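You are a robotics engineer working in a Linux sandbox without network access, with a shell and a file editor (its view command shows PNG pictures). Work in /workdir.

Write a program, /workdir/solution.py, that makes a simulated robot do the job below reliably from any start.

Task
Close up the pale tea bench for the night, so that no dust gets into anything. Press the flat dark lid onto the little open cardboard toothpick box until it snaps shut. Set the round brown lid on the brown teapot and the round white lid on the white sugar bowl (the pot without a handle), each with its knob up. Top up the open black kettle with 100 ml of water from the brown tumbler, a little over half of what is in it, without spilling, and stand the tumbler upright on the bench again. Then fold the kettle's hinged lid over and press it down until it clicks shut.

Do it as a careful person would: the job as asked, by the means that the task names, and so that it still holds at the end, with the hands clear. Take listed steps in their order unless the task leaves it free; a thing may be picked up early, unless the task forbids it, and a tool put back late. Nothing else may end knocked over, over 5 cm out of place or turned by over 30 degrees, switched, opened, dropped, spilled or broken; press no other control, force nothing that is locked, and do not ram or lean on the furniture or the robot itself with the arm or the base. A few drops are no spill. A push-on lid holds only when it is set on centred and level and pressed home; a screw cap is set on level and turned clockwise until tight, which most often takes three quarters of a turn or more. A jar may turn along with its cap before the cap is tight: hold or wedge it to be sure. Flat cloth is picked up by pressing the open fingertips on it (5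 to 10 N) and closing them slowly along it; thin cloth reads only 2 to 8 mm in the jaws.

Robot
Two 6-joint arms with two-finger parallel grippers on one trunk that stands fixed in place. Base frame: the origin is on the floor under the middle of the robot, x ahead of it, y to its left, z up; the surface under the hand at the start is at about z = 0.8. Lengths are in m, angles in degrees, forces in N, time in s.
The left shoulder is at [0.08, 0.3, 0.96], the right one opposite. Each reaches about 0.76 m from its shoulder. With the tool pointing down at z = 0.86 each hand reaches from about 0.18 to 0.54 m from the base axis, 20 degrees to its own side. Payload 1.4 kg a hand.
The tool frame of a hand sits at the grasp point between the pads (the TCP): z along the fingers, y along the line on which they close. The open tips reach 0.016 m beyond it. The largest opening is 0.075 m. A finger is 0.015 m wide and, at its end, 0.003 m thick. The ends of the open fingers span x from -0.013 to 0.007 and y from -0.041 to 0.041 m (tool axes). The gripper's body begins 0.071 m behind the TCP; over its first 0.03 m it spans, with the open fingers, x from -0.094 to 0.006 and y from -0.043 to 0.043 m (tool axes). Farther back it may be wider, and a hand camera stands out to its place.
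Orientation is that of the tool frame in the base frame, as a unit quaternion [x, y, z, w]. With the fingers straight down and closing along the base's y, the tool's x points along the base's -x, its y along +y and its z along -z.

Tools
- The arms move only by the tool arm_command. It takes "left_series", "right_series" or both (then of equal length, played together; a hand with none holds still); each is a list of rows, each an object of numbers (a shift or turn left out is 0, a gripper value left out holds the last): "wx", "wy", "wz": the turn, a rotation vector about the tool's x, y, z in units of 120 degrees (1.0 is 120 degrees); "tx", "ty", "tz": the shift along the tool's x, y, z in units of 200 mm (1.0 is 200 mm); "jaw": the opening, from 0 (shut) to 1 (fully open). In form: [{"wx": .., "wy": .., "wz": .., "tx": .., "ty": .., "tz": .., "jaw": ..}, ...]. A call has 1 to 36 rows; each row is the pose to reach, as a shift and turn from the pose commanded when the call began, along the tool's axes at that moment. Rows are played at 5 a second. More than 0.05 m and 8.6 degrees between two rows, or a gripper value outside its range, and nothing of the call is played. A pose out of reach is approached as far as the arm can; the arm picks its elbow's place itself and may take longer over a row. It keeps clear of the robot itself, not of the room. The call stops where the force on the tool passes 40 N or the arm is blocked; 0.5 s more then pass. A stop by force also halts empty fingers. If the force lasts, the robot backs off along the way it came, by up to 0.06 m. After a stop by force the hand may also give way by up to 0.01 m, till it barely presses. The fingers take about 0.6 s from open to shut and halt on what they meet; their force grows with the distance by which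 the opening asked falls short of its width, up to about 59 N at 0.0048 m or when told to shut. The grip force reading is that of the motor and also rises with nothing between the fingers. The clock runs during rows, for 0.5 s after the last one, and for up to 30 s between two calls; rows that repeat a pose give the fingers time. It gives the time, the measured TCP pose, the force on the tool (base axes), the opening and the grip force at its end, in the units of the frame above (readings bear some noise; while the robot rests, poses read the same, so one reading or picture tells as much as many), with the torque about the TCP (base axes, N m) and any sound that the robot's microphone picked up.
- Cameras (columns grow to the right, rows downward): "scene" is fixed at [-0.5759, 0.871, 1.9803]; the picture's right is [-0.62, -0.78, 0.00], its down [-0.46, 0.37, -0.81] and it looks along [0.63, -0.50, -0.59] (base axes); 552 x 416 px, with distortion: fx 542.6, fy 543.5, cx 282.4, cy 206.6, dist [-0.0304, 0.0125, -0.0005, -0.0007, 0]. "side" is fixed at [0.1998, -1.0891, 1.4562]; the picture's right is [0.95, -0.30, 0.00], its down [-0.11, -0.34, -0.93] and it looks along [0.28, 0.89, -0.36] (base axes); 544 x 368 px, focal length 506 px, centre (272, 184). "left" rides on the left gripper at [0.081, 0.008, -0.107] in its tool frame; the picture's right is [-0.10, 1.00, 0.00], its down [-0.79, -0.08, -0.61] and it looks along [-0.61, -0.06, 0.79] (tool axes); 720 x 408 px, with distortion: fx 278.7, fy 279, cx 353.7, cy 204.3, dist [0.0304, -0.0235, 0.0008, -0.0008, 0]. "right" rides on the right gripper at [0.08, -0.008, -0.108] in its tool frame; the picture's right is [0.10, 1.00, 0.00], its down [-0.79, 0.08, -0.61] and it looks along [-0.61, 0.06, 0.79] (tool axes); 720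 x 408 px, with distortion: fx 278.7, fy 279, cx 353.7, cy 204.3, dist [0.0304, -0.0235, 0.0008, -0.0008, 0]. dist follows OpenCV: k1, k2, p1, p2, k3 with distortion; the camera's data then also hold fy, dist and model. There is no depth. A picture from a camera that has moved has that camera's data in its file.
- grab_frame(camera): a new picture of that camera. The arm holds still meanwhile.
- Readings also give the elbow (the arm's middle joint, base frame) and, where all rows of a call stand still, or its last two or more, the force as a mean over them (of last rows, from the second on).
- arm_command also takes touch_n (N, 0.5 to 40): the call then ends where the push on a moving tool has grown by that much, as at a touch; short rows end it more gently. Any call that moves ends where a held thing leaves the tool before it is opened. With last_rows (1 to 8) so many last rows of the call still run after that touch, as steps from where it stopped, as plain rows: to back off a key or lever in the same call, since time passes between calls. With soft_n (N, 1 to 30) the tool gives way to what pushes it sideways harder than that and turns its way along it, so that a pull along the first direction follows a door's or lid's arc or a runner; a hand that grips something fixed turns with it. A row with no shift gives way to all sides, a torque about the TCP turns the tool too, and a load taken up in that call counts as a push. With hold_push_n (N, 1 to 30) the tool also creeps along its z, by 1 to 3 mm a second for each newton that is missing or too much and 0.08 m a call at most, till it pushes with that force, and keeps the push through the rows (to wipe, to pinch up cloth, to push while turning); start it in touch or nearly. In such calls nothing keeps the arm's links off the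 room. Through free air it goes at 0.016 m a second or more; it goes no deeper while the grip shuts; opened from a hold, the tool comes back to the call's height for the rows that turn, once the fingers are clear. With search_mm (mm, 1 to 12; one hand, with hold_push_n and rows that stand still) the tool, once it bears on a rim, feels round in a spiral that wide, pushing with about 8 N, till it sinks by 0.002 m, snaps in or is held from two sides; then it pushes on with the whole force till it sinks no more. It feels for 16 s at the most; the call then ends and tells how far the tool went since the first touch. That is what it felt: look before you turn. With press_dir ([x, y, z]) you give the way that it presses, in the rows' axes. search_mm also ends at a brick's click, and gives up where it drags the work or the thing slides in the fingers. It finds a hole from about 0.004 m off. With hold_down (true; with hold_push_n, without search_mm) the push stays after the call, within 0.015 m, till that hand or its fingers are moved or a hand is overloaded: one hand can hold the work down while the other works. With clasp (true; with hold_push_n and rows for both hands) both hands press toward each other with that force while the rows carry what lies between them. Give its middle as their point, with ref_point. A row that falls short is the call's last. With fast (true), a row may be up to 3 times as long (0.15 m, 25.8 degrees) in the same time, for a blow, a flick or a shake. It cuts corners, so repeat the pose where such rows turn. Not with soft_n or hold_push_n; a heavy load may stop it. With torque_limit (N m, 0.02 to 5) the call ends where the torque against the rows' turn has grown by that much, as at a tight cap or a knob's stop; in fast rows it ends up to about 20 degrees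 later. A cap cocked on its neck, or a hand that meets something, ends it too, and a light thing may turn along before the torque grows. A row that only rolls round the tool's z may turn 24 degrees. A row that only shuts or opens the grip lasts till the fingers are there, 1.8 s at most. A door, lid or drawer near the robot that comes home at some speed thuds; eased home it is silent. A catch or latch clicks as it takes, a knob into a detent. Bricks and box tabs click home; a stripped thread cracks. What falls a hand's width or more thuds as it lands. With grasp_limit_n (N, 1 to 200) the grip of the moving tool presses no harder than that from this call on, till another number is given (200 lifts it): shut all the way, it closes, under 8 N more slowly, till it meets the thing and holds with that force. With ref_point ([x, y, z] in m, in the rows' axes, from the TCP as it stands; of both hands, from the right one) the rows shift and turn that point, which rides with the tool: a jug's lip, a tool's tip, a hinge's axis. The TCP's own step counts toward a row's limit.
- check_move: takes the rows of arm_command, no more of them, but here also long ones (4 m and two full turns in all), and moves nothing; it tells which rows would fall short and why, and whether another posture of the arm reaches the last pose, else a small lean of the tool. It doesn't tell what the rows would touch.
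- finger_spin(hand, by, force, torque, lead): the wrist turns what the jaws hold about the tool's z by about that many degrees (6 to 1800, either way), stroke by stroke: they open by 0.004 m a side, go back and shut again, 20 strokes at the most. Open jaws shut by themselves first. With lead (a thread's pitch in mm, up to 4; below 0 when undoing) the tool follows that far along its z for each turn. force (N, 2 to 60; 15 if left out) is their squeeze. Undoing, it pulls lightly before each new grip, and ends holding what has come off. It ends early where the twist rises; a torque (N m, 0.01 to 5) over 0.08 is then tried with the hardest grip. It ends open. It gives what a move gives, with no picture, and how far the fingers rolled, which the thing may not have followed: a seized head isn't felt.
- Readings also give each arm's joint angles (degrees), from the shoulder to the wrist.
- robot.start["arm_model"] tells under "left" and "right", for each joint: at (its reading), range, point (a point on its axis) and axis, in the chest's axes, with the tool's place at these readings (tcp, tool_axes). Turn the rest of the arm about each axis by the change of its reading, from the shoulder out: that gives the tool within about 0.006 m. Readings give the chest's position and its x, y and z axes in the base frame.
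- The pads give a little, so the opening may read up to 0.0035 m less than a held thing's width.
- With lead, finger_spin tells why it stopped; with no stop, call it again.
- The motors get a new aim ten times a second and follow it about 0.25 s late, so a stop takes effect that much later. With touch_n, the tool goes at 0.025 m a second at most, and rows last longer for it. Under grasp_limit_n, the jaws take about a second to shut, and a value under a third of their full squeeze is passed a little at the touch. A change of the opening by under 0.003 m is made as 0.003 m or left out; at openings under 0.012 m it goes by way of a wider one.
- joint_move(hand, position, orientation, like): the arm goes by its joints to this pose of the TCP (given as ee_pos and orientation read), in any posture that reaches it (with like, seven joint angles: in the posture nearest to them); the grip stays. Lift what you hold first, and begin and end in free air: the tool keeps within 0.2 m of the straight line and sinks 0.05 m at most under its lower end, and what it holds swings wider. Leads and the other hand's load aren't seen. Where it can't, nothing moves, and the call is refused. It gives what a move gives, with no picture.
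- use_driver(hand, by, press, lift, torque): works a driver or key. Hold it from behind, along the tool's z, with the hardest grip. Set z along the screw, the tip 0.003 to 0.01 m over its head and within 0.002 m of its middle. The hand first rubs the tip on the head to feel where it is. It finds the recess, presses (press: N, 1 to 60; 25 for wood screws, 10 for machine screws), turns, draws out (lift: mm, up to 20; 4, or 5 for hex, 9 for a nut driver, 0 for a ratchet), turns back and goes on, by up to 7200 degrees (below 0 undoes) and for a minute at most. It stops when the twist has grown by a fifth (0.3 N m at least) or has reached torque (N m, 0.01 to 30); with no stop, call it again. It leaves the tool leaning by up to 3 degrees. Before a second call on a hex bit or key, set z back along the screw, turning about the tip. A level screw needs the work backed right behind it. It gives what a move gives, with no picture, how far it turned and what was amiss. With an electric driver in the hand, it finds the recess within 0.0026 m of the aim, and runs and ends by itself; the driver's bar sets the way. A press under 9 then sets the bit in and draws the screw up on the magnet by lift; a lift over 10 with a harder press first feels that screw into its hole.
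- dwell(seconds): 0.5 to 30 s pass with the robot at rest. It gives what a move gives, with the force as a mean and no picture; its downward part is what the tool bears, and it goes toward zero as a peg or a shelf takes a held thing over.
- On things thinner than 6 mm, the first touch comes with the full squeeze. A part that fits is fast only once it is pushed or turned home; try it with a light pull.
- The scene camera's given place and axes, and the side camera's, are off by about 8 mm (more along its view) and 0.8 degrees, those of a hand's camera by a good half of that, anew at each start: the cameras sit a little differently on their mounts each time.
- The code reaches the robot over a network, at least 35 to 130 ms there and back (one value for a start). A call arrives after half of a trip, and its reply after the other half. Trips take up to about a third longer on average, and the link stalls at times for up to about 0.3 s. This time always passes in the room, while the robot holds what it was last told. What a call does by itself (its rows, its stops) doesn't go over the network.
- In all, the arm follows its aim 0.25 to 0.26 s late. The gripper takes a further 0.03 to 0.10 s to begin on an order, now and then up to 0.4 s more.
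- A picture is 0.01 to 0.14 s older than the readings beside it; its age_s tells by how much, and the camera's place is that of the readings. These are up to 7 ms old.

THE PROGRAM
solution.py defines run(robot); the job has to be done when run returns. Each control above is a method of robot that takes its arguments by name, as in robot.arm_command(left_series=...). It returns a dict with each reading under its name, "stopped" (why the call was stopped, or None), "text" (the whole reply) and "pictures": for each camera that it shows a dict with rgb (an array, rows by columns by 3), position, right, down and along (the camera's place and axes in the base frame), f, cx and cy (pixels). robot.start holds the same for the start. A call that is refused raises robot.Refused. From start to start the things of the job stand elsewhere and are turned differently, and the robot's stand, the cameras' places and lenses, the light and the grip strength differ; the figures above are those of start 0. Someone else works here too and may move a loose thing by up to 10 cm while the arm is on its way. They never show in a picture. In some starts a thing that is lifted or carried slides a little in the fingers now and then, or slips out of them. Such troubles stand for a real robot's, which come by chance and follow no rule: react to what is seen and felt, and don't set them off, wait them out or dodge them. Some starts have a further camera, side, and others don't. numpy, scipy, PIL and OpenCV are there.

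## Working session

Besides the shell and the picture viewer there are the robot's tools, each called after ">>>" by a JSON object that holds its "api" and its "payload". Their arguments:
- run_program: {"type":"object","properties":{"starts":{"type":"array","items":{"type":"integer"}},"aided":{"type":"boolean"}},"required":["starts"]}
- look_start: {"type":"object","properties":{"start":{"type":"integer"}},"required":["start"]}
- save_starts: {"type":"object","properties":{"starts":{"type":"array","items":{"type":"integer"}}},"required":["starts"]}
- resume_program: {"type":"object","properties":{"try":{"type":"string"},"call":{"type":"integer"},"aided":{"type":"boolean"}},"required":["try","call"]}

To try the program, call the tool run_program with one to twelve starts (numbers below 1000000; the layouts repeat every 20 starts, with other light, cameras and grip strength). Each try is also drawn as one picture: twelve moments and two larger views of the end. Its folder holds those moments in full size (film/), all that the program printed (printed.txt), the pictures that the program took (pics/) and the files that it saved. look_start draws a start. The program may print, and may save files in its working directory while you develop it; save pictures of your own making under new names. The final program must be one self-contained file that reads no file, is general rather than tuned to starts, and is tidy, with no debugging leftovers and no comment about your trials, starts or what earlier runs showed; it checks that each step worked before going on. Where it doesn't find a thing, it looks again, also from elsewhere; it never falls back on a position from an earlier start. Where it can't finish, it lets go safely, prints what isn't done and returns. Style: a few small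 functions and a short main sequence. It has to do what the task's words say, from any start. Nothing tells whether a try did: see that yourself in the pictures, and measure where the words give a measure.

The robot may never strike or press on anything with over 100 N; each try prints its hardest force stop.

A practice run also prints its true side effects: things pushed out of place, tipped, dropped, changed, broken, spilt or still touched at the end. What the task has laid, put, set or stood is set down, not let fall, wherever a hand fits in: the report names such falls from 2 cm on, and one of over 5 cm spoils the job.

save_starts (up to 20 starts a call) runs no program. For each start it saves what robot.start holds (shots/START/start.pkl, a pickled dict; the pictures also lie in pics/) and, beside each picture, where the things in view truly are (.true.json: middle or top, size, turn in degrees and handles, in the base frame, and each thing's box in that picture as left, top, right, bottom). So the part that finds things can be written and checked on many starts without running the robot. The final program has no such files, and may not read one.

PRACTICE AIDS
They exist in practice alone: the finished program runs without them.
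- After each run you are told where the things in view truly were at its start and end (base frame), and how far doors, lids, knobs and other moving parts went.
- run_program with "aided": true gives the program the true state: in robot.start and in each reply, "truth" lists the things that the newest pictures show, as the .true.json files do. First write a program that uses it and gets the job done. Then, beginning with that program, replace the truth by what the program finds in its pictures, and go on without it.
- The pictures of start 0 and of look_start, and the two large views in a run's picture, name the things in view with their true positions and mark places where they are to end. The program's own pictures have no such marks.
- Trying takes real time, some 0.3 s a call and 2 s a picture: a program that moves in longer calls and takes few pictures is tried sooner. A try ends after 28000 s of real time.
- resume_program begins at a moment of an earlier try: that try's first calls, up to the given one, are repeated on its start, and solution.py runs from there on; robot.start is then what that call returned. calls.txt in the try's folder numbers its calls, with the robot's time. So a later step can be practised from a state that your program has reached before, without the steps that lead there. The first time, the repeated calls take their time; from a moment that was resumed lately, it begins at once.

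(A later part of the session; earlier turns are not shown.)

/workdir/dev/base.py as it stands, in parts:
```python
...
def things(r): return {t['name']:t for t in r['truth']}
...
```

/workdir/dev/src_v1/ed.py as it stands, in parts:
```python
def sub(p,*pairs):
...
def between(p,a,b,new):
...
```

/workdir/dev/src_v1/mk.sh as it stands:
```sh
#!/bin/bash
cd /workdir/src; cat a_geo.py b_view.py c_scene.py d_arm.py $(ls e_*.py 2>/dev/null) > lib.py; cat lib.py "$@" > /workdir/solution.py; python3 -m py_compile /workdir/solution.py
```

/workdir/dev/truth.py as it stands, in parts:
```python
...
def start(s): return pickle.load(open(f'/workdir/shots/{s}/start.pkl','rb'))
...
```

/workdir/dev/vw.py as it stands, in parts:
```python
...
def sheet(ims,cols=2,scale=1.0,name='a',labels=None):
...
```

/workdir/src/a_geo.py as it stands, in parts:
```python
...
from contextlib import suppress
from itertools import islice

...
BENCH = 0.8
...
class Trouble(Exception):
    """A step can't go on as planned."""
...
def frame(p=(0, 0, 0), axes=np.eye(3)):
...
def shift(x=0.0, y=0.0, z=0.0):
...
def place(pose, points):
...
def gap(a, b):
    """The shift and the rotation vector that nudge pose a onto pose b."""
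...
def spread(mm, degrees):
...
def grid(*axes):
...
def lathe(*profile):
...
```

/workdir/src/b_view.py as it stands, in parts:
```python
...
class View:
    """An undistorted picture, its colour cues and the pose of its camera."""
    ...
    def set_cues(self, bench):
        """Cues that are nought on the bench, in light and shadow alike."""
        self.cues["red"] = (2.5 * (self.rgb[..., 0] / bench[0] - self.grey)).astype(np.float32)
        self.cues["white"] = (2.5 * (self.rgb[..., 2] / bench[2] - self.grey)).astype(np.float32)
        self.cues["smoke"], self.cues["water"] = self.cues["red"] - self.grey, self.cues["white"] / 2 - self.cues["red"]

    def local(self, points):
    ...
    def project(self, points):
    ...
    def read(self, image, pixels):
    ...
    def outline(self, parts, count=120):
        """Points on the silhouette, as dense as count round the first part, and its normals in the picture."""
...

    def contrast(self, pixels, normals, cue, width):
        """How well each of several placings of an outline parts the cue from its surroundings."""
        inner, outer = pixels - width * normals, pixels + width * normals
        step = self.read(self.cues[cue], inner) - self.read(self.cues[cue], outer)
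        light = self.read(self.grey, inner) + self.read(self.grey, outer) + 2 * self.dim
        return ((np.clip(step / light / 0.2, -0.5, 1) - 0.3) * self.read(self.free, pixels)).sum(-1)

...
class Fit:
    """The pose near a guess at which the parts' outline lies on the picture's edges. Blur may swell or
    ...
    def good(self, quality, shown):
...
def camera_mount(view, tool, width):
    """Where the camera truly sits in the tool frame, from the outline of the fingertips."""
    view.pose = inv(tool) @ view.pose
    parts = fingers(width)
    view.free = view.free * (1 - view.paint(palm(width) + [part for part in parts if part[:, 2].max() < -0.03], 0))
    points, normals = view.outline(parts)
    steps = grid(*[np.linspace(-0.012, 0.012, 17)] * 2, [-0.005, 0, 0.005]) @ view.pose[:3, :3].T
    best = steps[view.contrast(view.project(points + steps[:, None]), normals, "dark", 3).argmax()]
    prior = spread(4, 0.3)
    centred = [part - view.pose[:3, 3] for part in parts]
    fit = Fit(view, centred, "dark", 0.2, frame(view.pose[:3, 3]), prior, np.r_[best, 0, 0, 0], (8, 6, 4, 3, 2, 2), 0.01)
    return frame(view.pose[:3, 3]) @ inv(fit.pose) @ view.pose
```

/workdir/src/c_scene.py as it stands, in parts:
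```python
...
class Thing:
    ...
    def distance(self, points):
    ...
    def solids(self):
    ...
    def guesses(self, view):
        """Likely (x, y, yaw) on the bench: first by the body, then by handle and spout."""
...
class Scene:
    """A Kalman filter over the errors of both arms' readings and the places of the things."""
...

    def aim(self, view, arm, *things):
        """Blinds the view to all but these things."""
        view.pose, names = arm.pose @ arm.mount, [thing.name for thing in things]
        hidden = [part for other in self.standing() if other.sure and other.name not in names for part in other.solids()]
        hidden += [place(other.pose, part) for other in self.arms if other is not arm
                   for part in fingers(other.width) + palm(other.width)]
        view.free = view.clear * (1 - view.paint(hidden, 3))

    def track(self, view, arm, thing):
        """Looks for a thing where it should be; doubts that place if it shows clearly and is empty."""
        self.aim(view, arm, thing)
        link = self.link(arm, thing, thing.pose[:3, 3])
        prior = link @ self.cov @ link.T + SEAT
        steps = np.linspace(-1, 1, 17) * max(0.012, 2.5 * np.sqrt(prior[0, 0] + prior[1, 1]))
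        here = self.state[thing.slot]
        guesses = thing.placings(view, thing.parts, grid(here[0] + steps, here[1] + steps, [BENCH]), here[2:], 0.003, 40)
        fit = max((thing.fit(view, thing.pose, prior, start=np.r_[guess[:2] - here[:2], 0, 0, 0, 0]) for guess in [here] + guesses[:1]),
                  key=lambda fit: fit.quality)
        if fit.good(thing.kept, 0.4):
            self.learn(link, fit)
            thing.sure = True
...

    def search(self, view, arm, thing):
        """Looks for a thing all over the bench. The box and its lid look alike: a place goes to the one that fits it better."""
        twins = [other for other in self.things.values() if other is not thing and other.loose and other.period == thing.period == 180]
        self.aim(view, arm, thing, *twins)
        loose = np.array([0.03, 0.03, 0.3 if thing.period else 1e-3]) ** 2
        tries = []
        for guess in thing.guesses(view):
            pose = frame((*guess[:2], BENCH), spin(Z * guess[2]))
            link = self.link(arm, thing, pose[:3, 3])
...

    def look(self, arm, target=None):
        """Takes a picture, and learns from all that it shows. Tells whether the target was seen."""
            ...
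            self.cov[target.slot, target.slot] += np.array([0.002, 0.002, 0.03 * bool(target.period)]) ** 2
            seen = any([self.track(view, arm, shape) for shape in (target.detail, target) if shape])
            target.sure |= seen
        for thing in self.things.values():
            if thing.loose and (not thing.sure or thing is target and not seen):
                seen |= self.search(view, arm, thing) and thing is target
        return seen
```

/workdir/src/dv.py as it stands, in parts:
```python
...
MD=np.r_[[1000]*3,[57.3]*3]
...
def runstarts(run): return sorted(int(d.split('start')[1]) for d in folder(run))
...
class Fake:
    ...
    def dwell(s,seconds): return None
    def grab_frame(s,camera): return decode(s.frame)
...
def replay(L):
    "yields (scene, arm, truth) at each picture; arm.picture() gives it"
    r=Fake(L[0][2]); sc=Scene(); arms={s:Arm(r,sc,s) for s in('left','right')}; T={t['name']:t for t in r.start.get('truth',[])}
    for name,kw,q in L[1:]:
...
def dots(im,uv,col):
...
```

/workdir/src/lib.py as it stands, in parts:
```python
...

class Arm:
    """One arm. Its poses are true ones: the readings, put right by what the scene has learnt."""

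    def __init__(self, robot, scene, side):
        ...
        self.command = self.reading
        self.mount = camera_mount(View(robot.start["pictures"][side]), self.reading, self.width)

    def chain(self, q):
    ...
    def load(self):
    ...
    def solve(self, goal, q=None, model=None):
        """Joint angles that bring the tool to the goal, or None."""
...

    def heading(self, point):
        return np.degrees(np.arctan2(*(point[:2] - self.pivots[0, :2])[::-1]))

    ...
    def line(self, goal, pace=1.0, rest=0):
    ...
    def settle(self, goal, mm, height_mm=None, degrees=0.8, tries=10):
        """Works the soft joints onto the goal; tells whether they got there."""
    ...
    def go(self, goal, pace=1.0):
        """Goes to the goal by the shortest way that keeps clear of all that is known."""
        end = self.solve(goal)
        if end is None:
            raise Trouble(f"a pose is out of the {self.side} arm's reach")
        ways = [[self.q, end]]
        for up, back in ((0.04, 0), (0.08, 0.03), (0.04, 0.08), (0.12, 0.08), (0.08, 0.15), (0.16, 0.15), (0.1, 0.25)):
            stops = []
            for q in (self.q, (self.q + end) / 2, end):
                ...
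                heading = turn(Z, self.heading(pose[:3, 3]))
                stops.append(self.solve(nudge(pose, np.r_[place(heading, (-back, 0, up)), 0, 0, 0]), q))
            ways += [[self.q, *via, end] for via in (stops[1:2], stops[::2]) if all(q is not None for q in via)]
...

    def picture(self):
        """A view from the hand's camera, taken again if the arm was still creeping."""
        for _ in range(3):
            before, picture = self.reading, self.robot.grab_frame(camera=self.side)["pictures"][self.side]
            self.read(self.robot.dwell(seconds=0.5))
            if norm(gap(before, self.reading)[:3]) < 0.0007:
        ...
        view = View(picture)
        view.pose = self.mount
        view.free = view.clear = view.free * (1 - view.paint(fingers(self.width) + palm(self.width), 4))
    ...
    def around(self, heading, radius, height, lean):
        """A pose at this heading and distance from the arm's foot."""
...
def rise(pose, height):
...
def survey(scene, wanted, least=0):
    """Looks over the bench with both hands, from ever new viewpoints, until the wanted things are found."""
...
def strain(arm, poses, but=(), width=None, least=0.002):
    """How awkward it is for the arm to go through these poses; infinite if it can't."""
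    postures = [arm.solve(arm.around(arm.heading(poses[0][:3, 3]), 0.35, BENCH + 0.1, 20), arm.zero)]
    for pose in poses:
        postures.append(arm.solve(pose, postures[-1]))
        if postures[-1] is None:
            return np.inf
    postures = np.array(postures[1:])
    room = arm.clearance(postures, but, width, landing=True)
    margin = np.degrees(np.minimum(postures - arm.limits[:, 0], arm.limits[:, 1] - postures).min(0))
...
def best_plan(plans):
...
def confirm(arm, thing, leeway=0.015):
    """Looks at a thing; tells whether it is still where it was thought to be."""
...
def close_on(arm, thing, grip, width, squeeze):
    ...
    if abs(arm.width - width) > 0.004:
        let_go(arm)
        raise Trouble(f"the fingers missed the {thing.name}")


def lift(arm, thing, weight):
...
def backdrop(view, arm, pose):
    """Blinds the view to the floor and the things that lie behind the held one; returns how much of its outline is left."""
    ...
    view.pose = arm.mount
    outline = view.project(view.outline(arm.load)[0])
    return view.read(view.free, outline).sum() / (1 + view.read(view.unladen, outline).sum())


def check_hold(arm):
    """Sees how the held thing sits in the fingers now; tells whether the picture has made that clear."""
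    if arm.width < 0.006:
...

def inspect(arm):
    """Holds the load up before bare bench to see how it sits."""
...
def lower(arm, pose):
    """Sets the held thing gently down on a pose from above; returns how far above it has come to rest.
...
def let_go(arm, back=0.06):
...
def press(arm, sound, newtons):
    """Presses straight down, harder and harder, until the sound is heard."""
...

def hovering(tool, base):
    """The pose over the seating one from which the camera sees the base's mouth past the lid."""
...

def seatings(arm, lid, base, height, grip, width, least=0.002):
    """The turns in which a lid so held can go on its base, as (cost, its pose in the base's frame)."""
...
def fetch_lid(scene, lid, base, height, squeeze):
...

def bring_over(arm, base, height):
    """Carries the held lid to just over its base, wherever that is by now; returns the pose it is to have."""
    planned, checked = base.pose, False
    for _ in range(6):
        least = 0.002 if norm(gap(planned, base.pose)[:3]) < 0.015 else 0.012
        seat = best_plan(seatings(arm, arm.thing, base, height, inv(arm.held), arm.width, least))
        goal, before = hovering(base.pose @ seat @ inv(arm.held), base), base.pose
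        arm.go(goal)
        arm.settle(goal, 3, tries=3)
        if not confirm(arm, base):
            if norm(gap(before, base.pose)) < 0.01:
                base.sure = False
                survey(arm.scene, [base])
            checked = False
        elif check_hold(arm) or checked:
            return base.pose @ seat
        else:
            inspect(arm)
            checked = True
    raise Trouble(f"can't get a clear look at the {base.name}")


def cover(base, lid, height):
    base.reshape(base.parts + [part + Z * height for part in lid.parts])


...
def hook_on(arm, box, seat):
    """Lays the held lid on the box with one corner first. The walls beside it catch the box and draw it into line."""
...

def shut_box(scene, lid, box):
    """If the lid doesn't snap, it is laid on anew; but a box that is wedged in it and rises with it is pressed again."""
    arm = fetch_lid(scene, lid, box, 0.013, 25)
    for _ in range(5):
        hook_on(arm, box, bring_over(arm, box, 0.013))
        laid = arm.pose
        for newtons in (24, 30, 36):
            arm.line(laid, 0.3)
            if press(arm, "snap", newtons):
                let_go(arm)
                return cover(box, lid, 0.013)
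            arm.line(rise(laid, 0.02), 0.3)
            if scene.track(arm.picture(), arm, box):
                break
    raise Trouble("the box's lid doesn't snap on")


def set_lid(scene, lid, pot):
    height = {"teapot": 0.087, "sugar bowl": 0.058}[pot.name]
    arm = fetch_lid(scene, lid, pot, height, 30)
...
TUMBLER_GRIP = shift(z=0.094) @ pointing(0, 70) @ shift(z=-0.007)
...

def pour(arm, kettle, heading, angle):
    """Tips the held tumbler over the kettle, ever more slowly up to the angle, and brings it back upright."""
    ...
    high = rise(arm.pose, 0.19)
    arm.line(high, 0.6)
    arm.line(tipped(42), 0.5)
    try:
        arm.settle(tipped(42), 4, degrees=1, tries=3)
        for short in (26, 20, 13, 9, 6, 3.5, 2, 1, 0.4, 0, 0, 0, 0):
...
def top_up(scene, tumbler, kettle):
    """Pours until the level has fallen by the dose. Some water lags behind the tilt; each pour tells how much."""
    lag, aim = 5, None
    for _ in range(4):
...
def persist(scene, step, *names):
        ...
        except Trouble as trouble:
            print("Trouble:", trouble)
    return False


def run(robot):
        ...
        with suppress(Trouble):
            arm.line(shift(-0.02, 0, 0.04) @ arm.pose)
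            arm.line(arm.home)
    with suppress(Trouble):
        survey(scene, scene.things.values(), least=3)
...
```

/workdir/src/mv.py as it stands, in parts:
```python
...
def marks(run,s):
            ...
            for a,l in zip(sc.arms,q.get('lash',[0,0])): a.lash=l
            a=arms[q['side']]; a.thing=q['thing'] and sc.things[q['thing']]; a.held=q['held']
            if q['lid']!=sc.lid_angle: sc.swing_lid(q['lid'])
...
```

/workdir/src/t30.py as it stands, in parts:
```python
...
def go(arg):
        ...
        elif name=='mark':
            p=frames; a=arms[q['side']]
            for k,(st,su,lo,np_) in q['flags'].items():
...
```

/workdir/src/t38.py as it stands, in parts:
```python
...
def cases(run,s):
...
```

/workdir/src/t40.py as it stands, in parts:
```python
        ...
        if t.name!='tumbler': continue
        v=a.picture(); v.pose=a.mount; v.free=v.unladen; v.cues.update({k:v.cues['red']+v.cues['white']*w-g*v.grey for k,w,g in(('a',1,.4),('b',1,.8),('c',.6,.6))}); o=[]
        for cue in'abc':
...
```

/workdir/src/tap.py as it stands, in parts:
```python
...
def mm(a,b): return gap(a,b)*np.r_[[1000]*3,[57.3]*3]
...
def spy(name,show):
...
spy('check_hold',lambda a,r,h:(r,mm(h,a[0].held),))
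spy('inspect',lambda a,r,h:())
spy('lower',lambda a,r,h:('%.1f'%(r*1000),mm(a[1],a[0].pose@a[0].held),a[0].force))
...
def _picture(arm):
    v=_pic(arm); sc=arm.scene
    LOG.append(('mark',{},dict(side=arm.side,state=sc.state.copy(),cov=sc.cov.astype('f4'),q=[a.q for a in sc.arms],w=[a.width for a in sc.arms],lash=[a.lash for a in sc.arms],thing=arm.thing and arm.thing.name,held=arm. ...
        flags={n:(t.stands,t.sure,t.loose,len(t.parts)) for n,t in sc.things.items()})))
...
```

```bash
cd /workdir/src; sed -i "s/(('a',1,.4),('b',1,.8),('c',.6,.6))/(('a',1,0),('b',.6,0),('c',1,.2))/" t40.py; python3 t40.py 31:10:12:14; python3 mv.py 31 10 25 26 28 30
```

```text
10 | p26 | tilt42 | a q0 0.90 med 0.79 max 0.90 at -0 | b q0 0.90 med 0.77 max 0.90 at -0 | c q0 0.89 med 0.78 max 0.89 at -0
10 | p27 | tilt61 | a q0 0.80 med 0.78 max 0.86 at 30 | b q0 0.75 med 0.75 max 0.78 at 30 | c q0 0.79 med 0.77 max 0.86 at 30
10 | p28 | tilt70 | a q0 0.83 med 0.78 max 0.83 at -0 | b q0 0.78 med 0.73 max 0.78 at -0 | c q0 0.81 med 0.77 max 0.82 at 24
10 | p30 | tilt0 | a q0 0.76 med 0.63 max 0.76 at 0 | b q0 0.72 med 0.50 max 0.72 at -0 | c q0 0.85 med 0.59 max 0.85 at -0
12 | p99 | tilt42 | a q0 0.94 med 0.81 max 0.94 at -0 | b q0 0.96 med 0.80 max 0.96 at -0 | c q0 0.94 med 0.83 max 0.94 at -0
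12 | p100 | tilt60 | a q0 0.97 med 0.73 max 0.97 at 0 | b q0 0.93 med 0.71 max 0.93 at -0 | c q0 0.97 med 0.75 max 0.97 at 0
12 | p101 | tilt70 | a q0 0.94 med 0.75 max 0.94 at 0 | b q0 0.92 med 0.72 max 0.92 at 0 | c q0 0.92 med 0.75 max 0.92 at 0
12 | p102 | tilt0 | a q0 0.71 med 0.53 max 0.71 at -0 | b q0 0.61 med 0.45 max 0.61 at -0 | c q0 0.86 med 0.60 max 0.86 at 0
12 | p108 | tilt42 | a q0 0.98 med 0.66 max 0.98 at 0 | b q0 0.99 med 0.60 max 0.99 at 0 | c q0 0.98 med 0.74 max 0.98 at -0
12 | p109 | tilt61 | a q0 0.98 med 0.67 max 0.98 at 0 | b q0 0.98 med 0.61 max 0.98 at 0 | c q0 0.97 med 0.66 max 0.97 at 0
12 | p110 | tilt71 | a q0 0.99 med 0.57 max 0.99 at 0 | b q0 0.93 med 0.59 max 0.93 at 0 | c q0 0.96 med 0.61 max 0.96 at 0
12 | p111 | tilt0 | a q0 0.72 med 0.49 max 0.72 at 0 | b q0 0.63 med 0.40 max 0.63 at 0 | c q0 0.77 med 0.50 max 0.77 at 0
14 | p27 | tilt42 | a q0 0.93 med 0.64 max 0.93 at -0 | b q0 0.94 med 0.58 max 0.94 at -0 | c q0 0.92 med 0.70 max 0.92 at -0
14 | p28 | tilt61 | a q0 0.93 med 0.60 max 0.93 at 0 | b q0 0.97 med 0.58 max 0.97 at -0 | c q0 0.92 med 0.63 max 0.92 at 0
14 | p29 | tilt71 | a q0 0.97 med 0.66 max 0.97 at 0 | b q0 0.97 med 0.50 max 0.97 at 0 | c q0 0.94 med 0.70 max 0.94 at 0
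14 | p30 | tilt0 | a q0 0.70 med 0.54 max 0.70 at -0 | b q0 0.67 med 0.47 max 0.67 at -0 | c q0 0.68 med 0.54 max 0.68 at -0
```

View /workdir/view/a.png

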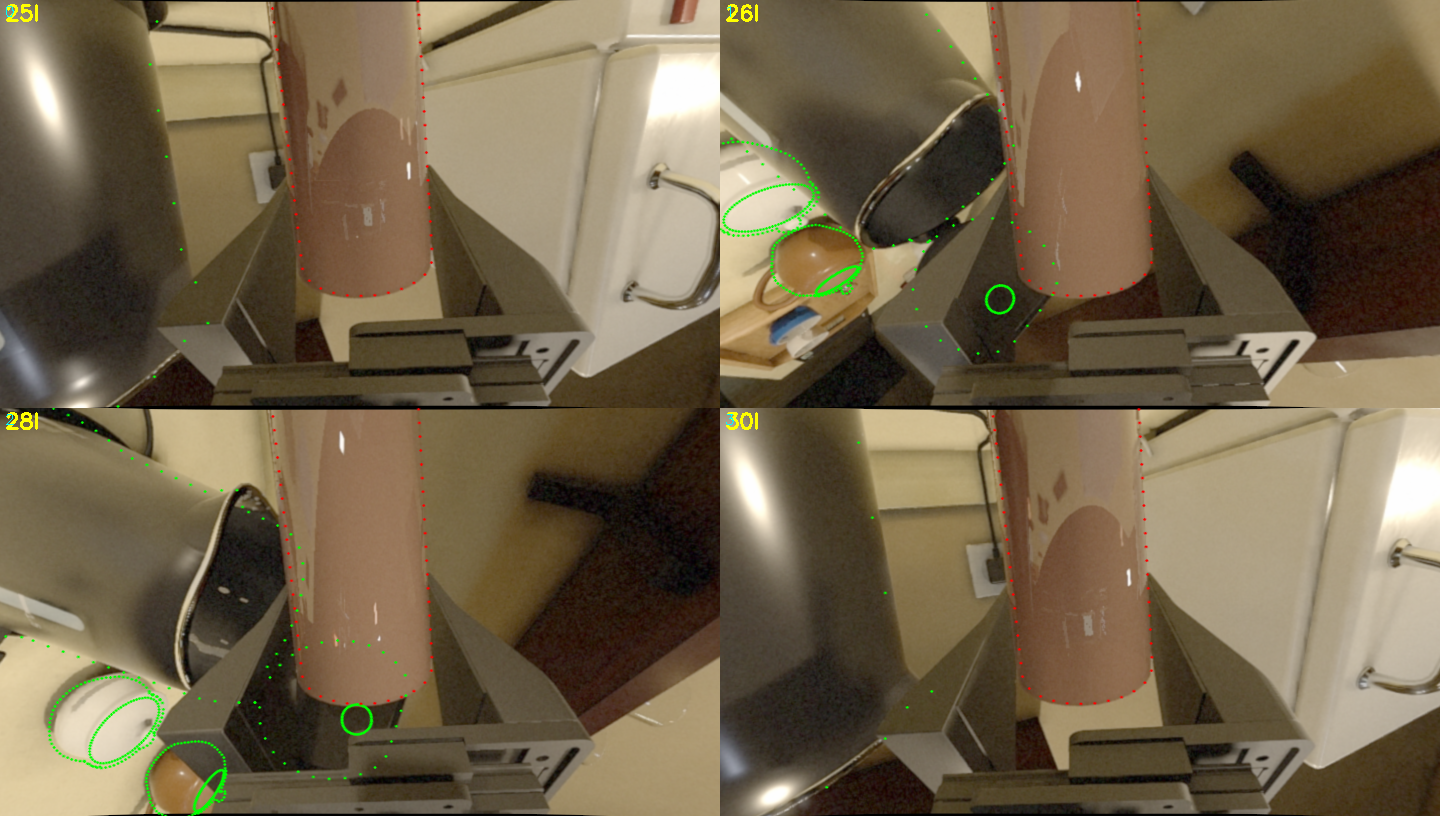

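```bash
cd /workdir/src; cat > /tmp/p.py <<'EOF'
from ed import *
# mount
sub('b_view.py','''    """Where the camera truly sits in the tool frame, from the outline of the fingertips."""''',
'''    """How clearly the fingertips show, and where in the tool frame their outline puts the camera."""''',
'return frame(view.pose[:3, 3]) @ inv(fit.pose) @ view.pose','return fit.quality, frame(view.pose[:3, 3]) @ inv(fit.pose) @ view.pose',
'''        self.cues["smoke"], self.cues["water"] = self.cues["red"] - self.grey, self.cues["white"] / 2 - self.cues["red"]
''','''        self.cues["smoke"], self.cues["pink"] = self.cues["red"] - self.grey, self.cues["red"] + self.cues["white"]
        self.cues["water"] = self.cues["white"] / 2 - self.cues["red"]
''',
'''    def contrast(self''','''    def share(self, parts, mask):
        """How much of the parts' outline lies within the mask."""
        pixels = self.project(self.outline(parts)[0])
        return self.read(mask, pixels).sum() / (1 + len(pixels))

    def contrast(self''')
sub('d_arm.py','''        self.mount = camera_mount(View(robot.start["pictures"][side]), self.reading, self.width)
''','''        self.clarity, self.mount = camera_mount(View(robot.start["pictures"][side]), self.reading, self.width)
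''',
'''    def heading(self, point):''','''    def posture(self, goal):
        return self.solve(goal, self.solve(self.around(self.heading(goal[:3, 3]), 0.35, BENCH + 0.1, 20), self.zero))

    def heading(self, point):''',
'        end = self.solve(goal)\n','        end = self.posture(goal)\n',
'''        for up, back in ((0.04, 0), (0.08, 0.03), (0.04, 0.08), (0.12, 0.08), (0.08, 0.15), (0.16, 0.15), (0.1, 0.25)):
''','''        for swing, (up, back) in product((0, 0.35), DETOURS):
''','np.r_[place(heading, (-back, 0, up)), 0, 0, 0]','place(heading, [(-back, 0, up), (0, -swing, 0)]).ravel()',
'class Arm:','''DETOURS = [(0.04, 0), (0.08, 0.03), (0.04, 0.08), (0.12, 0), (0.12, 0.08), (0.08, 0.15), (0.16, 0.15), (0.1, 0.25)]  # up, back


class Arm:''')
between('d_arm.py','    def picture(self):','        view.pose = self.mount','''    def snapshot(self):
        """A view from the hand's camera, taken again if the arm was still creeping."""
        for _ in range(3):
            before, picture = self.reading, self.robot.grab_frame(camera=self.side)["pictures"][self.side]
            self.read(self.robot.dwell(seconds=0.5))
            if norm(gap(before, self.reading)[:3]) < 0.0007:
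                break
        return View(picture)

    def calibrate(self):
        """Finds where the camera sits, against ever new backgrounds until the fingertips show clearly."""
        self.line(shift(-0.02, 0, 0.04) @ self.pose)
        for heading in (0, 15, -15, 30, -30):
            self.line(self.around(heading, 0.2, BENCH + 0.22, 15))
            fresh = camera_mount(self.snapshot(), self.reading, self.width)
            self.clarity, self.mount = max(fresh, (self.clarity, self.mount), key=lambda entry: entry[0])
            if self.clarity > 0.74:
                break
        self.line(self.home)

    def picture(self):
        """A view that is blind to the hand and its load."""
        view = self.snapshot()
''')
sub('a_geo.py','import islice','import islice, product')
sub('e_pour.py','''            arm.line(shift(-0.02, 0, 0.04) @ arm.pose)
            arm.line(arm.home)
''','''            arm.calibrate()
''')
# scene
sub('c_scene.py','''    def aim(self, view, arm, *things):
        """Blinds the view to all but these things."""
        view.pose, names = arm.pose @ arm.mount, [thing.name for thing in things]''',
'''    def aim(self, view, arm, pose, *things):
        """Blinds the view from this pose of the hand to all but these things."""
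        view.pose, names = pose @ arm.mount, [thing.name for thing in things]''',
'self.aim(view, arm, thing)','self.aim(view, arm, arm.pose, thing)','self.aim(view, arm, thing, *twins)','self.aim(view, arm, arm.pose, thing, *twins)',
'key=lambda fit: fit.quality)','key=lambda fit: fit.quality - 0.04 * fit.strain)',
'for shape in (target.detail, target) if shape','for shape in (target, target.detail) if shape',
'''        for guess in thing.guesses(view):
''','''        for guess in filter(lambda guess: not self.taken(guess, thing), thing.guesses(view)):
''',
'''    def search(self''','''    def taken(self, spot, thing):
        """Tells whether the kettle or the clutter around it leaves no room for the thing at this spot."""
        kettle = self.things["kettle"]
        return kettle.stands and thing is not kettle and kettle.distance([(*spot[:2], BENCH + 0.005)])[0] < 0

    def search(self''',
'''        for thing in self.things.values():
            if thing.loose and (''','''        for thing in self.things.values():
            if thing.stands and self.taken(thing.pose[:3, 3], thing):
                thing.sure = thing.stands = False
            if thing.loose and (''')
# job
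sub('e_job.py','''    postures = [arm.solve(arm.around(arm.heading(poses[0][:3, 3]), 0.35, BENCH + 0.1, 20), arm.zero)]
    for pose in poses:
        postures.append(arm.solve(pose, postures[-1]))
        if postures[-1] is None:
            return np.inf
    postures = np.array(postures[1:])
''','''    postures = []
    for pose in poses:
        postures.append(arm.solve(pose, postures[-1]) if postures else arm.posture(pose))
        if postures[-1] is None:
            return np.inf
    postures = np.array(postures)
''','''    outline = view.project(view.outline(arm.load)[0])
    return view.read(view.free, outline).sum() / (1 + view.read(view.unladen, outline).sum())
''','''    return view.share(arm.load, view.free) / (0.01 + view.share(arm.load, view.unladen))
''')
between('e_job.py','def check_hold','def inspect','''def check_grip(arm):
    if arm.width < 0.006:
        raise Trouble(f"the {arm.thing.name} has slipped out")


def check_hold(arm):
    """Sees how the held thing sits in the fingers now; tells whether the picture has made that clear.
    The thing is taken to have slid, or even turned, only if that fits the picture much better."""
    check_grip(arm)
    view, thing = arm.picture(), arm.thing
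    bare = backdrop(view, arm, arm.pose)
    fits = [(0, Fit(view, arm.load, thing.cue, thing.rough, np.eye(4), spread(0.7, 0.7), reaches=(4, 3, 3)))]
    for doubt, degrees, pitches in ((0.06, 1, [0]), (0.2, 8, [0, -0.2, 0.2])) if bare > 0.6 else ():
        prior = np.diag(np.r_[0.004, 0.001, 0.004, np.radians([1.5, degrees, 1.5])] ** 2)
        fits += [(doubt, Fit(view, arm.load, thing.cue, thing.rough, np.eye(4), prior, np.r_[x, 0, z, 0, pitch, 0], (10, 8, 6, 4, 3, 3)))
                 for x, z, pitch in grid([0, -0.006, 0.006], [0, -0.006, 0.006], pitches)]
    fit = max(fits, key=lambda entry: entry[1].quality - entry[0] - 0.02 * entry[1].strain)[1]
    clear = bare > 0.45 and fit.good(0.8 if thing.period else 0.54, 0.2)
    if clear:
        arm.held = fit.pose @ arm.held
    return clear


''')
between('e_job.py','def hovering','def seatings','''def hovering(tool, base, spot=(0.04, 0, 0.1)):
    """The pose near the seating one in which the base's mouth lies at this spot in the tool frame."""
    return tool @ frame(place(inv(tool) @ base.pose, Z * base.parts[-1][:, 2].max()) - spot)


def outlooks(arm, tool, base):
    """Poses near the seating one from which the camera sees both the base and the held lid, the best first."""
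    def hidden(pose):
        arm.scene.aim(view, arm, pose, base)
        shown = view.share(base.solids(), view.free) / 2 + view.share(base.detail.solids(), view.free)
        return 4 * norm(gap(tool, pose)[:3]) - shown - min(0.8, backdrop(view, arm, pose))

    view = arm.picture()
    poses = [hovering(tool, base, spot) for spot in grid([0.02, 0.03, 0.04, 0.05], np.linspace(-0.09, 0.09, 7), [0.095])]
    return sorted((pose for pose in poses if strain(arm, [pose], least=0.01) < np.inf), key=hidden) + [hovering(tool, base)]


''')
between('e_job.py','def bring_over','def cover','''def bring_over(arm, base, height):
    """Carries the held lid to just over its base, wherever that is by now; returns the pose it is to have."""
    planned, checked, tried = base.pose, False, []
    for _ in range(6):
        least = 0.002 if norm(gap(planned, base.pose)[:3]) < 0.015 else 0.012
        seat = best_plan(seatings(arm, arm.thing, base, height, inv(arm.held), arm.width, least))
        goals, before = outlooks(arm, base.pose @ seat @ inv(arm.held), base), base.pose
        goal = min(goals, key=lambda goal: sum(norm(gap(goal, other)[:3]) < 0.04 for other in tried))
        arm.go(goal)
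        arm.settle(goal, 3, tries=3)
        if not confirm(arm, base):
            if norm(gap(before, base.pose)) < 0.01:
                tried.append(goal)
                base.sure &= len(tried) < 2
                survey(arm.scene, [base])
            checked = False
        elif check_hold(arm) or checked:
            return base.pose @ seat
        else:
            inspect(arm)
            checked = True
    raise Trouble(f"can't get a clear look at the {base.name}")


''')
between('e_job.py','def shut_box','def set_lid','''def shut_box(scene, lid, box):
    """The lid is pressed only once it has dropped over the box's rim. If it doesn't snap, it is laid on anew;
    but a box that is wedged in it and rises with it is pressed again."""
    arm = fetch_lid(scene, lid, box, 0.013, 25)
    for attempt in range(6):
        dropped = hook_on(arm, box, bring_over(arm, box, 0.013)) < 0.004 + 0.0005 * attempt
        laid = arm.pose
        for newtons in (18, 24, 30):
            if dropped and press(arm, "snap", newtons):
                let_go(arm)
                return cover(box, lid, 0.013)
            arm.line(rise(laid, 0.02), 0.3)
            if not dropped or scene.track(arm.picture(), arm, box):
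                break
            arm.line(laid, 0.3)
    raise Trouble("the box's lid doesn't snap on")


''')
sub('e_job.py','''            let_go(arm)
            return cover(pot, lid, height)
''','''            let_go(arm)
            cover(pot, lid, height)
            return scene.look(arm)
''','''    for _ in range(3):
        pose = bring_over(arm, pot, height)
        if abs(lower(arm, pose)) < 0.0035:''','''    for attempt in range(4):
        pose = bring_over(arm, pot, height)
        if -0.005 < lower(arm, pose) < 0.002 + 0.0005 * attempt:''')
# pour
sub('e_pour.py','''def pour(arm''','''def check_rim(arm):
    """Sees from its rim how far the held tumbler has slid down in the fingers; with too little hold left, nothing is poured."""
    check_grip(arm)
    view, slides = arm.picture(), np.arange(-0.006, 0.036, 0.001)
    view.pose, view.free = arm.mount, view.unladen
    rims = view.project(place(arm.held, lathe((33.3, 130))[15:25] - Z * slides[:, None, None]))
    scores = sum(view.contrast(rims, np.array([0, 1]), "pink", width) for width in (2, 5))
    if scores.max() > max(4, scores[np.abs(slides) < 0.0025].max() + 3):
        arm.held = arm.held @ shift(z=-slides[scores.argmax()])
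    if inv(arm.held)[2, 3] > TUMBLER_GRIP[2, 3] + 0.012:
        raise Trouble("the tumbler has slid in the fingers")


def pour(arm''','''    arm.line(high, 0.6)
    arm.line(tipped(42), 0.5)
''','''    arm.line(high, 0.6)
    check_rim(arm)
    arm.line(tipped(42), 0.5)
''','                check_hold(arm)\n','                check_rim(arm)\n','lag, aim = 5, None','lag, aim = 6, None',
'''            print("Trouble:", trouble)
''','''            print("Trouble:", trouble)
            for thing in things:
                thing.sure = thing.sure and not thing.stands
''')
sub('tap.py',"spy('inspect'","spy('check_rim',lambda a,r,h:(mm(h,a[0].held)[:3],))\nspy('inspect'")
sub('dv.py',"r=Fake(L[0][2]); sc=Scene(); arms={s:Arm(r,sc,s) for s in('left','right')}; T=","r=Fake(L[0][2]); sc=Scene(); arms={s:Arm(r,sc,s) for s in('left','right')}; T=")
sub('tap.py',"thing=arm.thing and","mount=arm.mount,thing=arm.thing and")
sub('mv.py',"a.held=q['held']","a.held=q['held']; a.mount=q.get('mount',a.mount)")
sub('t30.py',"p=frames; a=arms[q['side']]","p=frames; a=arms[q['side']]; a.mount=q.get('mount',a.mount)")
EOF
PYTHONPATH=. python3 /tmp/p.py; ./mk.sh tap.py; cat > t41.py <<'EOF'
"new check_hold / check_rim on logged pictures"
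from t38 import *
import lib
for arg in sys.argv[1:]:
    run=arg.split(':')[0]
    for s in arg.split(':')[1:] or runstarts(run):
      o=[]
      for n,sc,a,T,res in cases(run,s):
        h=a.held; a.width=max(a.width,.007)
        if a.thing.name=='tumbler':
            try: check_rim(a); r=''
            except Trouble: r='!'
            o.append('p%d:%.0f%s'%(n,norm(gap(h,a.held)[:3])*1000,r))
        else:
            t0=time.time(); r=check_hold(a); print(s,'p%d'%n,a.thing.name,res,'->',r,gap(h,a.held)*MD,'%.1fs'%(time.time()-t0))
      print(s,'tumbler',*o)
EOF
export OMP_NUM_THREADS=1; python3 t41.py 31:7:8:9:10 > /tmp/a.txt & python3 t41.py 31:11:13:14 24:5:6; wait; cat /tmp/a.txt
```

```text
11 p10 box lid True -> False [0. 0. 0. 0. 0. 0.] 0.1s
11 p12 box lid True -> True [-2.  -0.4 -2.5  1.5 10.4 -2.4] 0.1s
11 p73 teapot lid True -> True [ 0.2 -0.5  0.2  0.2  0.  -0.1] 0.3s
11 p77 sugar lid True -> True [ 0.3 -0.   0.2 -0.2  0.4  0.1] 0.3s
11 tumbler p82:0 p83:0 p84:0 p85:0
13 p11 box lid True -> True [-0.5 -1.5 -0.5 -0.1 -0.  -0.1] 0.1s
13 p19 teapot lid False -> True [-0.2  0.   0.   0.  -0.  -0. ] 0.3s
13 p21 teapot lid True -> True [-0.2 -0.1  0.1  0.   0.1  0. ] 0.3s
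13 p34 teapot lid False -> True [-0.   0.1  0.  -0.  -0.   0. ] 0.3s
13 p39 teapot lid False -> True [ 0.4 -0.7  0.2  0.3  0.  -0.2] 0.3s
13 p41 teapot lid True -> True [ 0.4 -0.9  0.3  0.3  0.1 -0.2] 0.3s
13 p49 teapot lid False -> True [-0.  -0.1  0.   0.  -0.1  0. ] 0.3s
13 p51 teapot lid True -> True [ 0.  -0.2  0.2  0.  -0.   0. ] 0.3s
13 p56 teapot lid True -> True [ 0.   0.1  0.1 -0.  -0.1  0. ] 0.3s
13 p60 sugar lid False -> False [0. 0. 0. 0. 0. 0.] 0.0s
13 p62 sugar lid True -> True [ 2.4  0.5  5.3 -0.9 -0.9  0.7] 0.3s
13 p79 sugar lid True -> True [-0.8  0.5  4.  -0.4 -3.7  0.1] 0.3s
13 p84 sugar lid False -> True [ 0.3  1.   0.3 -0.5  0.5  0.3] 0.0s
13 p86 sugar lid True -> True [ 0.5  1.   0.1 -0.9  0.5  0.7] 0.3s
13 p88 sugar lid False -> True [-0.3  0.3  0.  -0.1  0.2  0. ] 0.0s
13 tumbler p93:0 p94:0 p95:0 p96:0
14 p9 box lid False -> False [0. 0. 0. 0. 0. 0.] 0.0s
14 p11 box lid True -> True [-1.3 -1.  -0.6  0.2 -0.2 -0.2] 0.1s
14 p13 box lid False -> False [0. 0. 0. 0. 0. 0.] 0.0s
14 p17 teapot lid True -> True [-0.3  0.3 -0.1 -0.1 -0.3  0. ] 0.3s
14 p21 sugar lid True -> True [ 0.2 -0.3  0.   0.6  0.4 -0.4] 0.3s
14 tumbler p27:0 p28:0 p29:0 p30:0
5 p10 box lid True -> True [ 0.1 -0.6  0.   0.2 -0.1 -0.3] 0.1s
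5 p14 teapot lid True -> True [-0.4  0.1 -0.  -0.  -0.2  0. ] 0.3s
5 p20 sugar lid False -> True [ 0.  -0.  -0.   0.1  0.5 -0.1] 0.0s
5 p22 sugar lid True -> False [0. 0. 0. 0. 0. 0.] 0.0s
5 p24 sugar lid False -> True [ 0.4  0.1  0.1 -0.   0.6  0. ] 0.0s
5 p26 sugar lid False -> True [ 0.2 -0.   0.1 -0.1  0.6  0.1] 0.0s
5 p28 sugar lid True -> False [0. 0. 0. 0. 0. 0.] 0.0s
5 p30 sugar lid False -> True [ 0.2  0.   0.1 -0.2  0.6  0.1] 0.0s
5 tumbler p41:0 p42:0 p43:0 p44:0
6 p10 box lid True -> True [-1.2  1.9 -0.2  0.2  0.   0.2] 0.1s
6 p14 teapot lid True -> True [ 0.  -0.8  0.   0.2 -0.1 -0.1] 0.3s
6 p18 sugar lid True -> True [ 0.1  1.  -0.2  0.  -0.1 -0.2] 0.3s
6 p20 sugar lid True -> True [ 0.1 -0.  -0.2  0.2  0.3 -0.3] 0.3s
6 tumbler p25:0 p26:0 p27:0 p28:0
7 p11 box lid True -> True [-0.5 -0.7 -0.3  0.1 -0.2 -0.1] 0.1s
7 p15 teapot lid True -> True [-0.1  1.3  1.4 -0.7 -0.4  0.3] 0.3s
7 p19 sugar lid False -> True [-0.1 -0.7 -0.1  0.3  0.4 -0.1] 0.3s
7 p21 sugar lid True -> True [-0.5 -1.2  0.   0.1  0.1  0.1] 0.3s
7 p23 sugar lid False -> True [ 0.3  0.2  0.1  0.1  0.4 -0. ] 0.0s
7 tumbler p29:0 p31:0 p32:0 p33:0
8 p14 box lid True -> True [ 0.2  0.5  0.1  0.  -0.   0. ] 0.0s
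8 p17 teapot lid True -> True [ 0.2  1.6  0.  -0.6  0.1  0. ] 0.3s
8 p21 teapot lid True -> True [ 0.1  0.   0.  -0.   0.1  0. ] 0.3s
8 p25 teapot lid True -> True [ 0.1 -0.  -0.  -0.   0.1  0. ] 0.3s
8 p29 teapot lid True -> True [ 0.1  0.5  0.  -0.2  0.   0. ] 0.3s
8 p36 sugar lid True -> True [-0.4  0.8 -0.1 -0.6  0.3  0.5] 0.3s
8 tumbler p41:0 p42:0 p43:0 p44:0 p50:35! p51:35! p52:35! p53:0
9 p11 box lid True -> True [-0.3 -0.9 -0.3  0.1  0.1  0. ] 0.1s
9 p15 teapot lid True -> True [ 0.1 -0.4  0.   0.2  0.  -0.2] 0.3s
9 p19 sugar lid True -> True [-0.6  1.3 -0.3 -0.3  0.3  0.1] 0.3s
9 tumbler p24:0 p25:0 p26:0 p27:0 p33:0 p34:0 p35:0 p36:0
10 p9 box lid False -> True [-0.2  0.2 -0.  -0.   0.2 -0. ] 0.1s
10 p11 box lid True -> True [-0.2  0.2 -0.  -0.   0.2 -0.1] 0.1s
10 p13 box lid False -> True [-0.   0.1  0.   0.   0.1 -0.1] 0.1s
10 p17 teapot lid True -> True [ 0.1 -0.5  0.   0.2  0.1 -0.1] 0.3s
10 p21 sugar lid True -> True [ 0.1  1.5 -0.2 -0.5  0.5  0.4] 0.3s
10 tumbler p26:0 p27:0 p28:0 p30:0
```

```bash
cd /workdir/src; cat > t42.py <<'EOF'
from t38 import *
ims=[]
for arg in sys.argv[1:]:
  run,s,p=arg.split(':')
  for n,sc,a,T,res in cases(run,s):
    if n==int(p):
        v=a.picture(); t=a.thing; backdrop(v,a,a.pose)
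        for deg,pitch in((.7,0),(8,.2)):
            prior=np.diag(np.r_[0.004, 0.001, 0.004, np.radians([1.5, deg, 1.5])] ** 2)
            f=Fit(v,a.load,t.cue,t.rough,np.eye(4),prior,np.r_[0,0,0,0,pitch,0],(10,8,6,4,3,3)); print(f.quality,f.step*MD)
            uv=v.project(v.outline([place(f.pose,p) for p in a.load],50)[0]); c=uv.mean(0); k=4
            im=np.clip(v.rgb,0,255).astype(np.uint8); M=np.array([[k,0,360-k*c[0]],[0,k,204-k*c[1]]]); im=cv2.warpAffine(im,M,(720,408),flags=cv2.INTER_CUBIC)
            fr=v.read(v.free,uv)>.99; dots(im,uv[fr]@M[:,:2].T+M[:,2],(255,0,0)); dots(im,uv[~fr]@M[:,:2].T+M[:,2],(0,0,255)); ims.append(im)
sheet(ims,2)
EOF
python3 t42.py 31:11:10 31:7:11
```

```text
0.7959243761644035 [ 0.   0.6  0.1 -0.4  0.   0.4]
0.8065114666503018 [ 0.1  0.7 -0.1 -0.4  0.3  0.4]
0.9903975505532874 [-0.2 -0.9 -0.9  0.1  0.  -0.1]
0.9936265887057466 [-0.2 -0.9 -0.9  0.1  0.2 -0.1]
```

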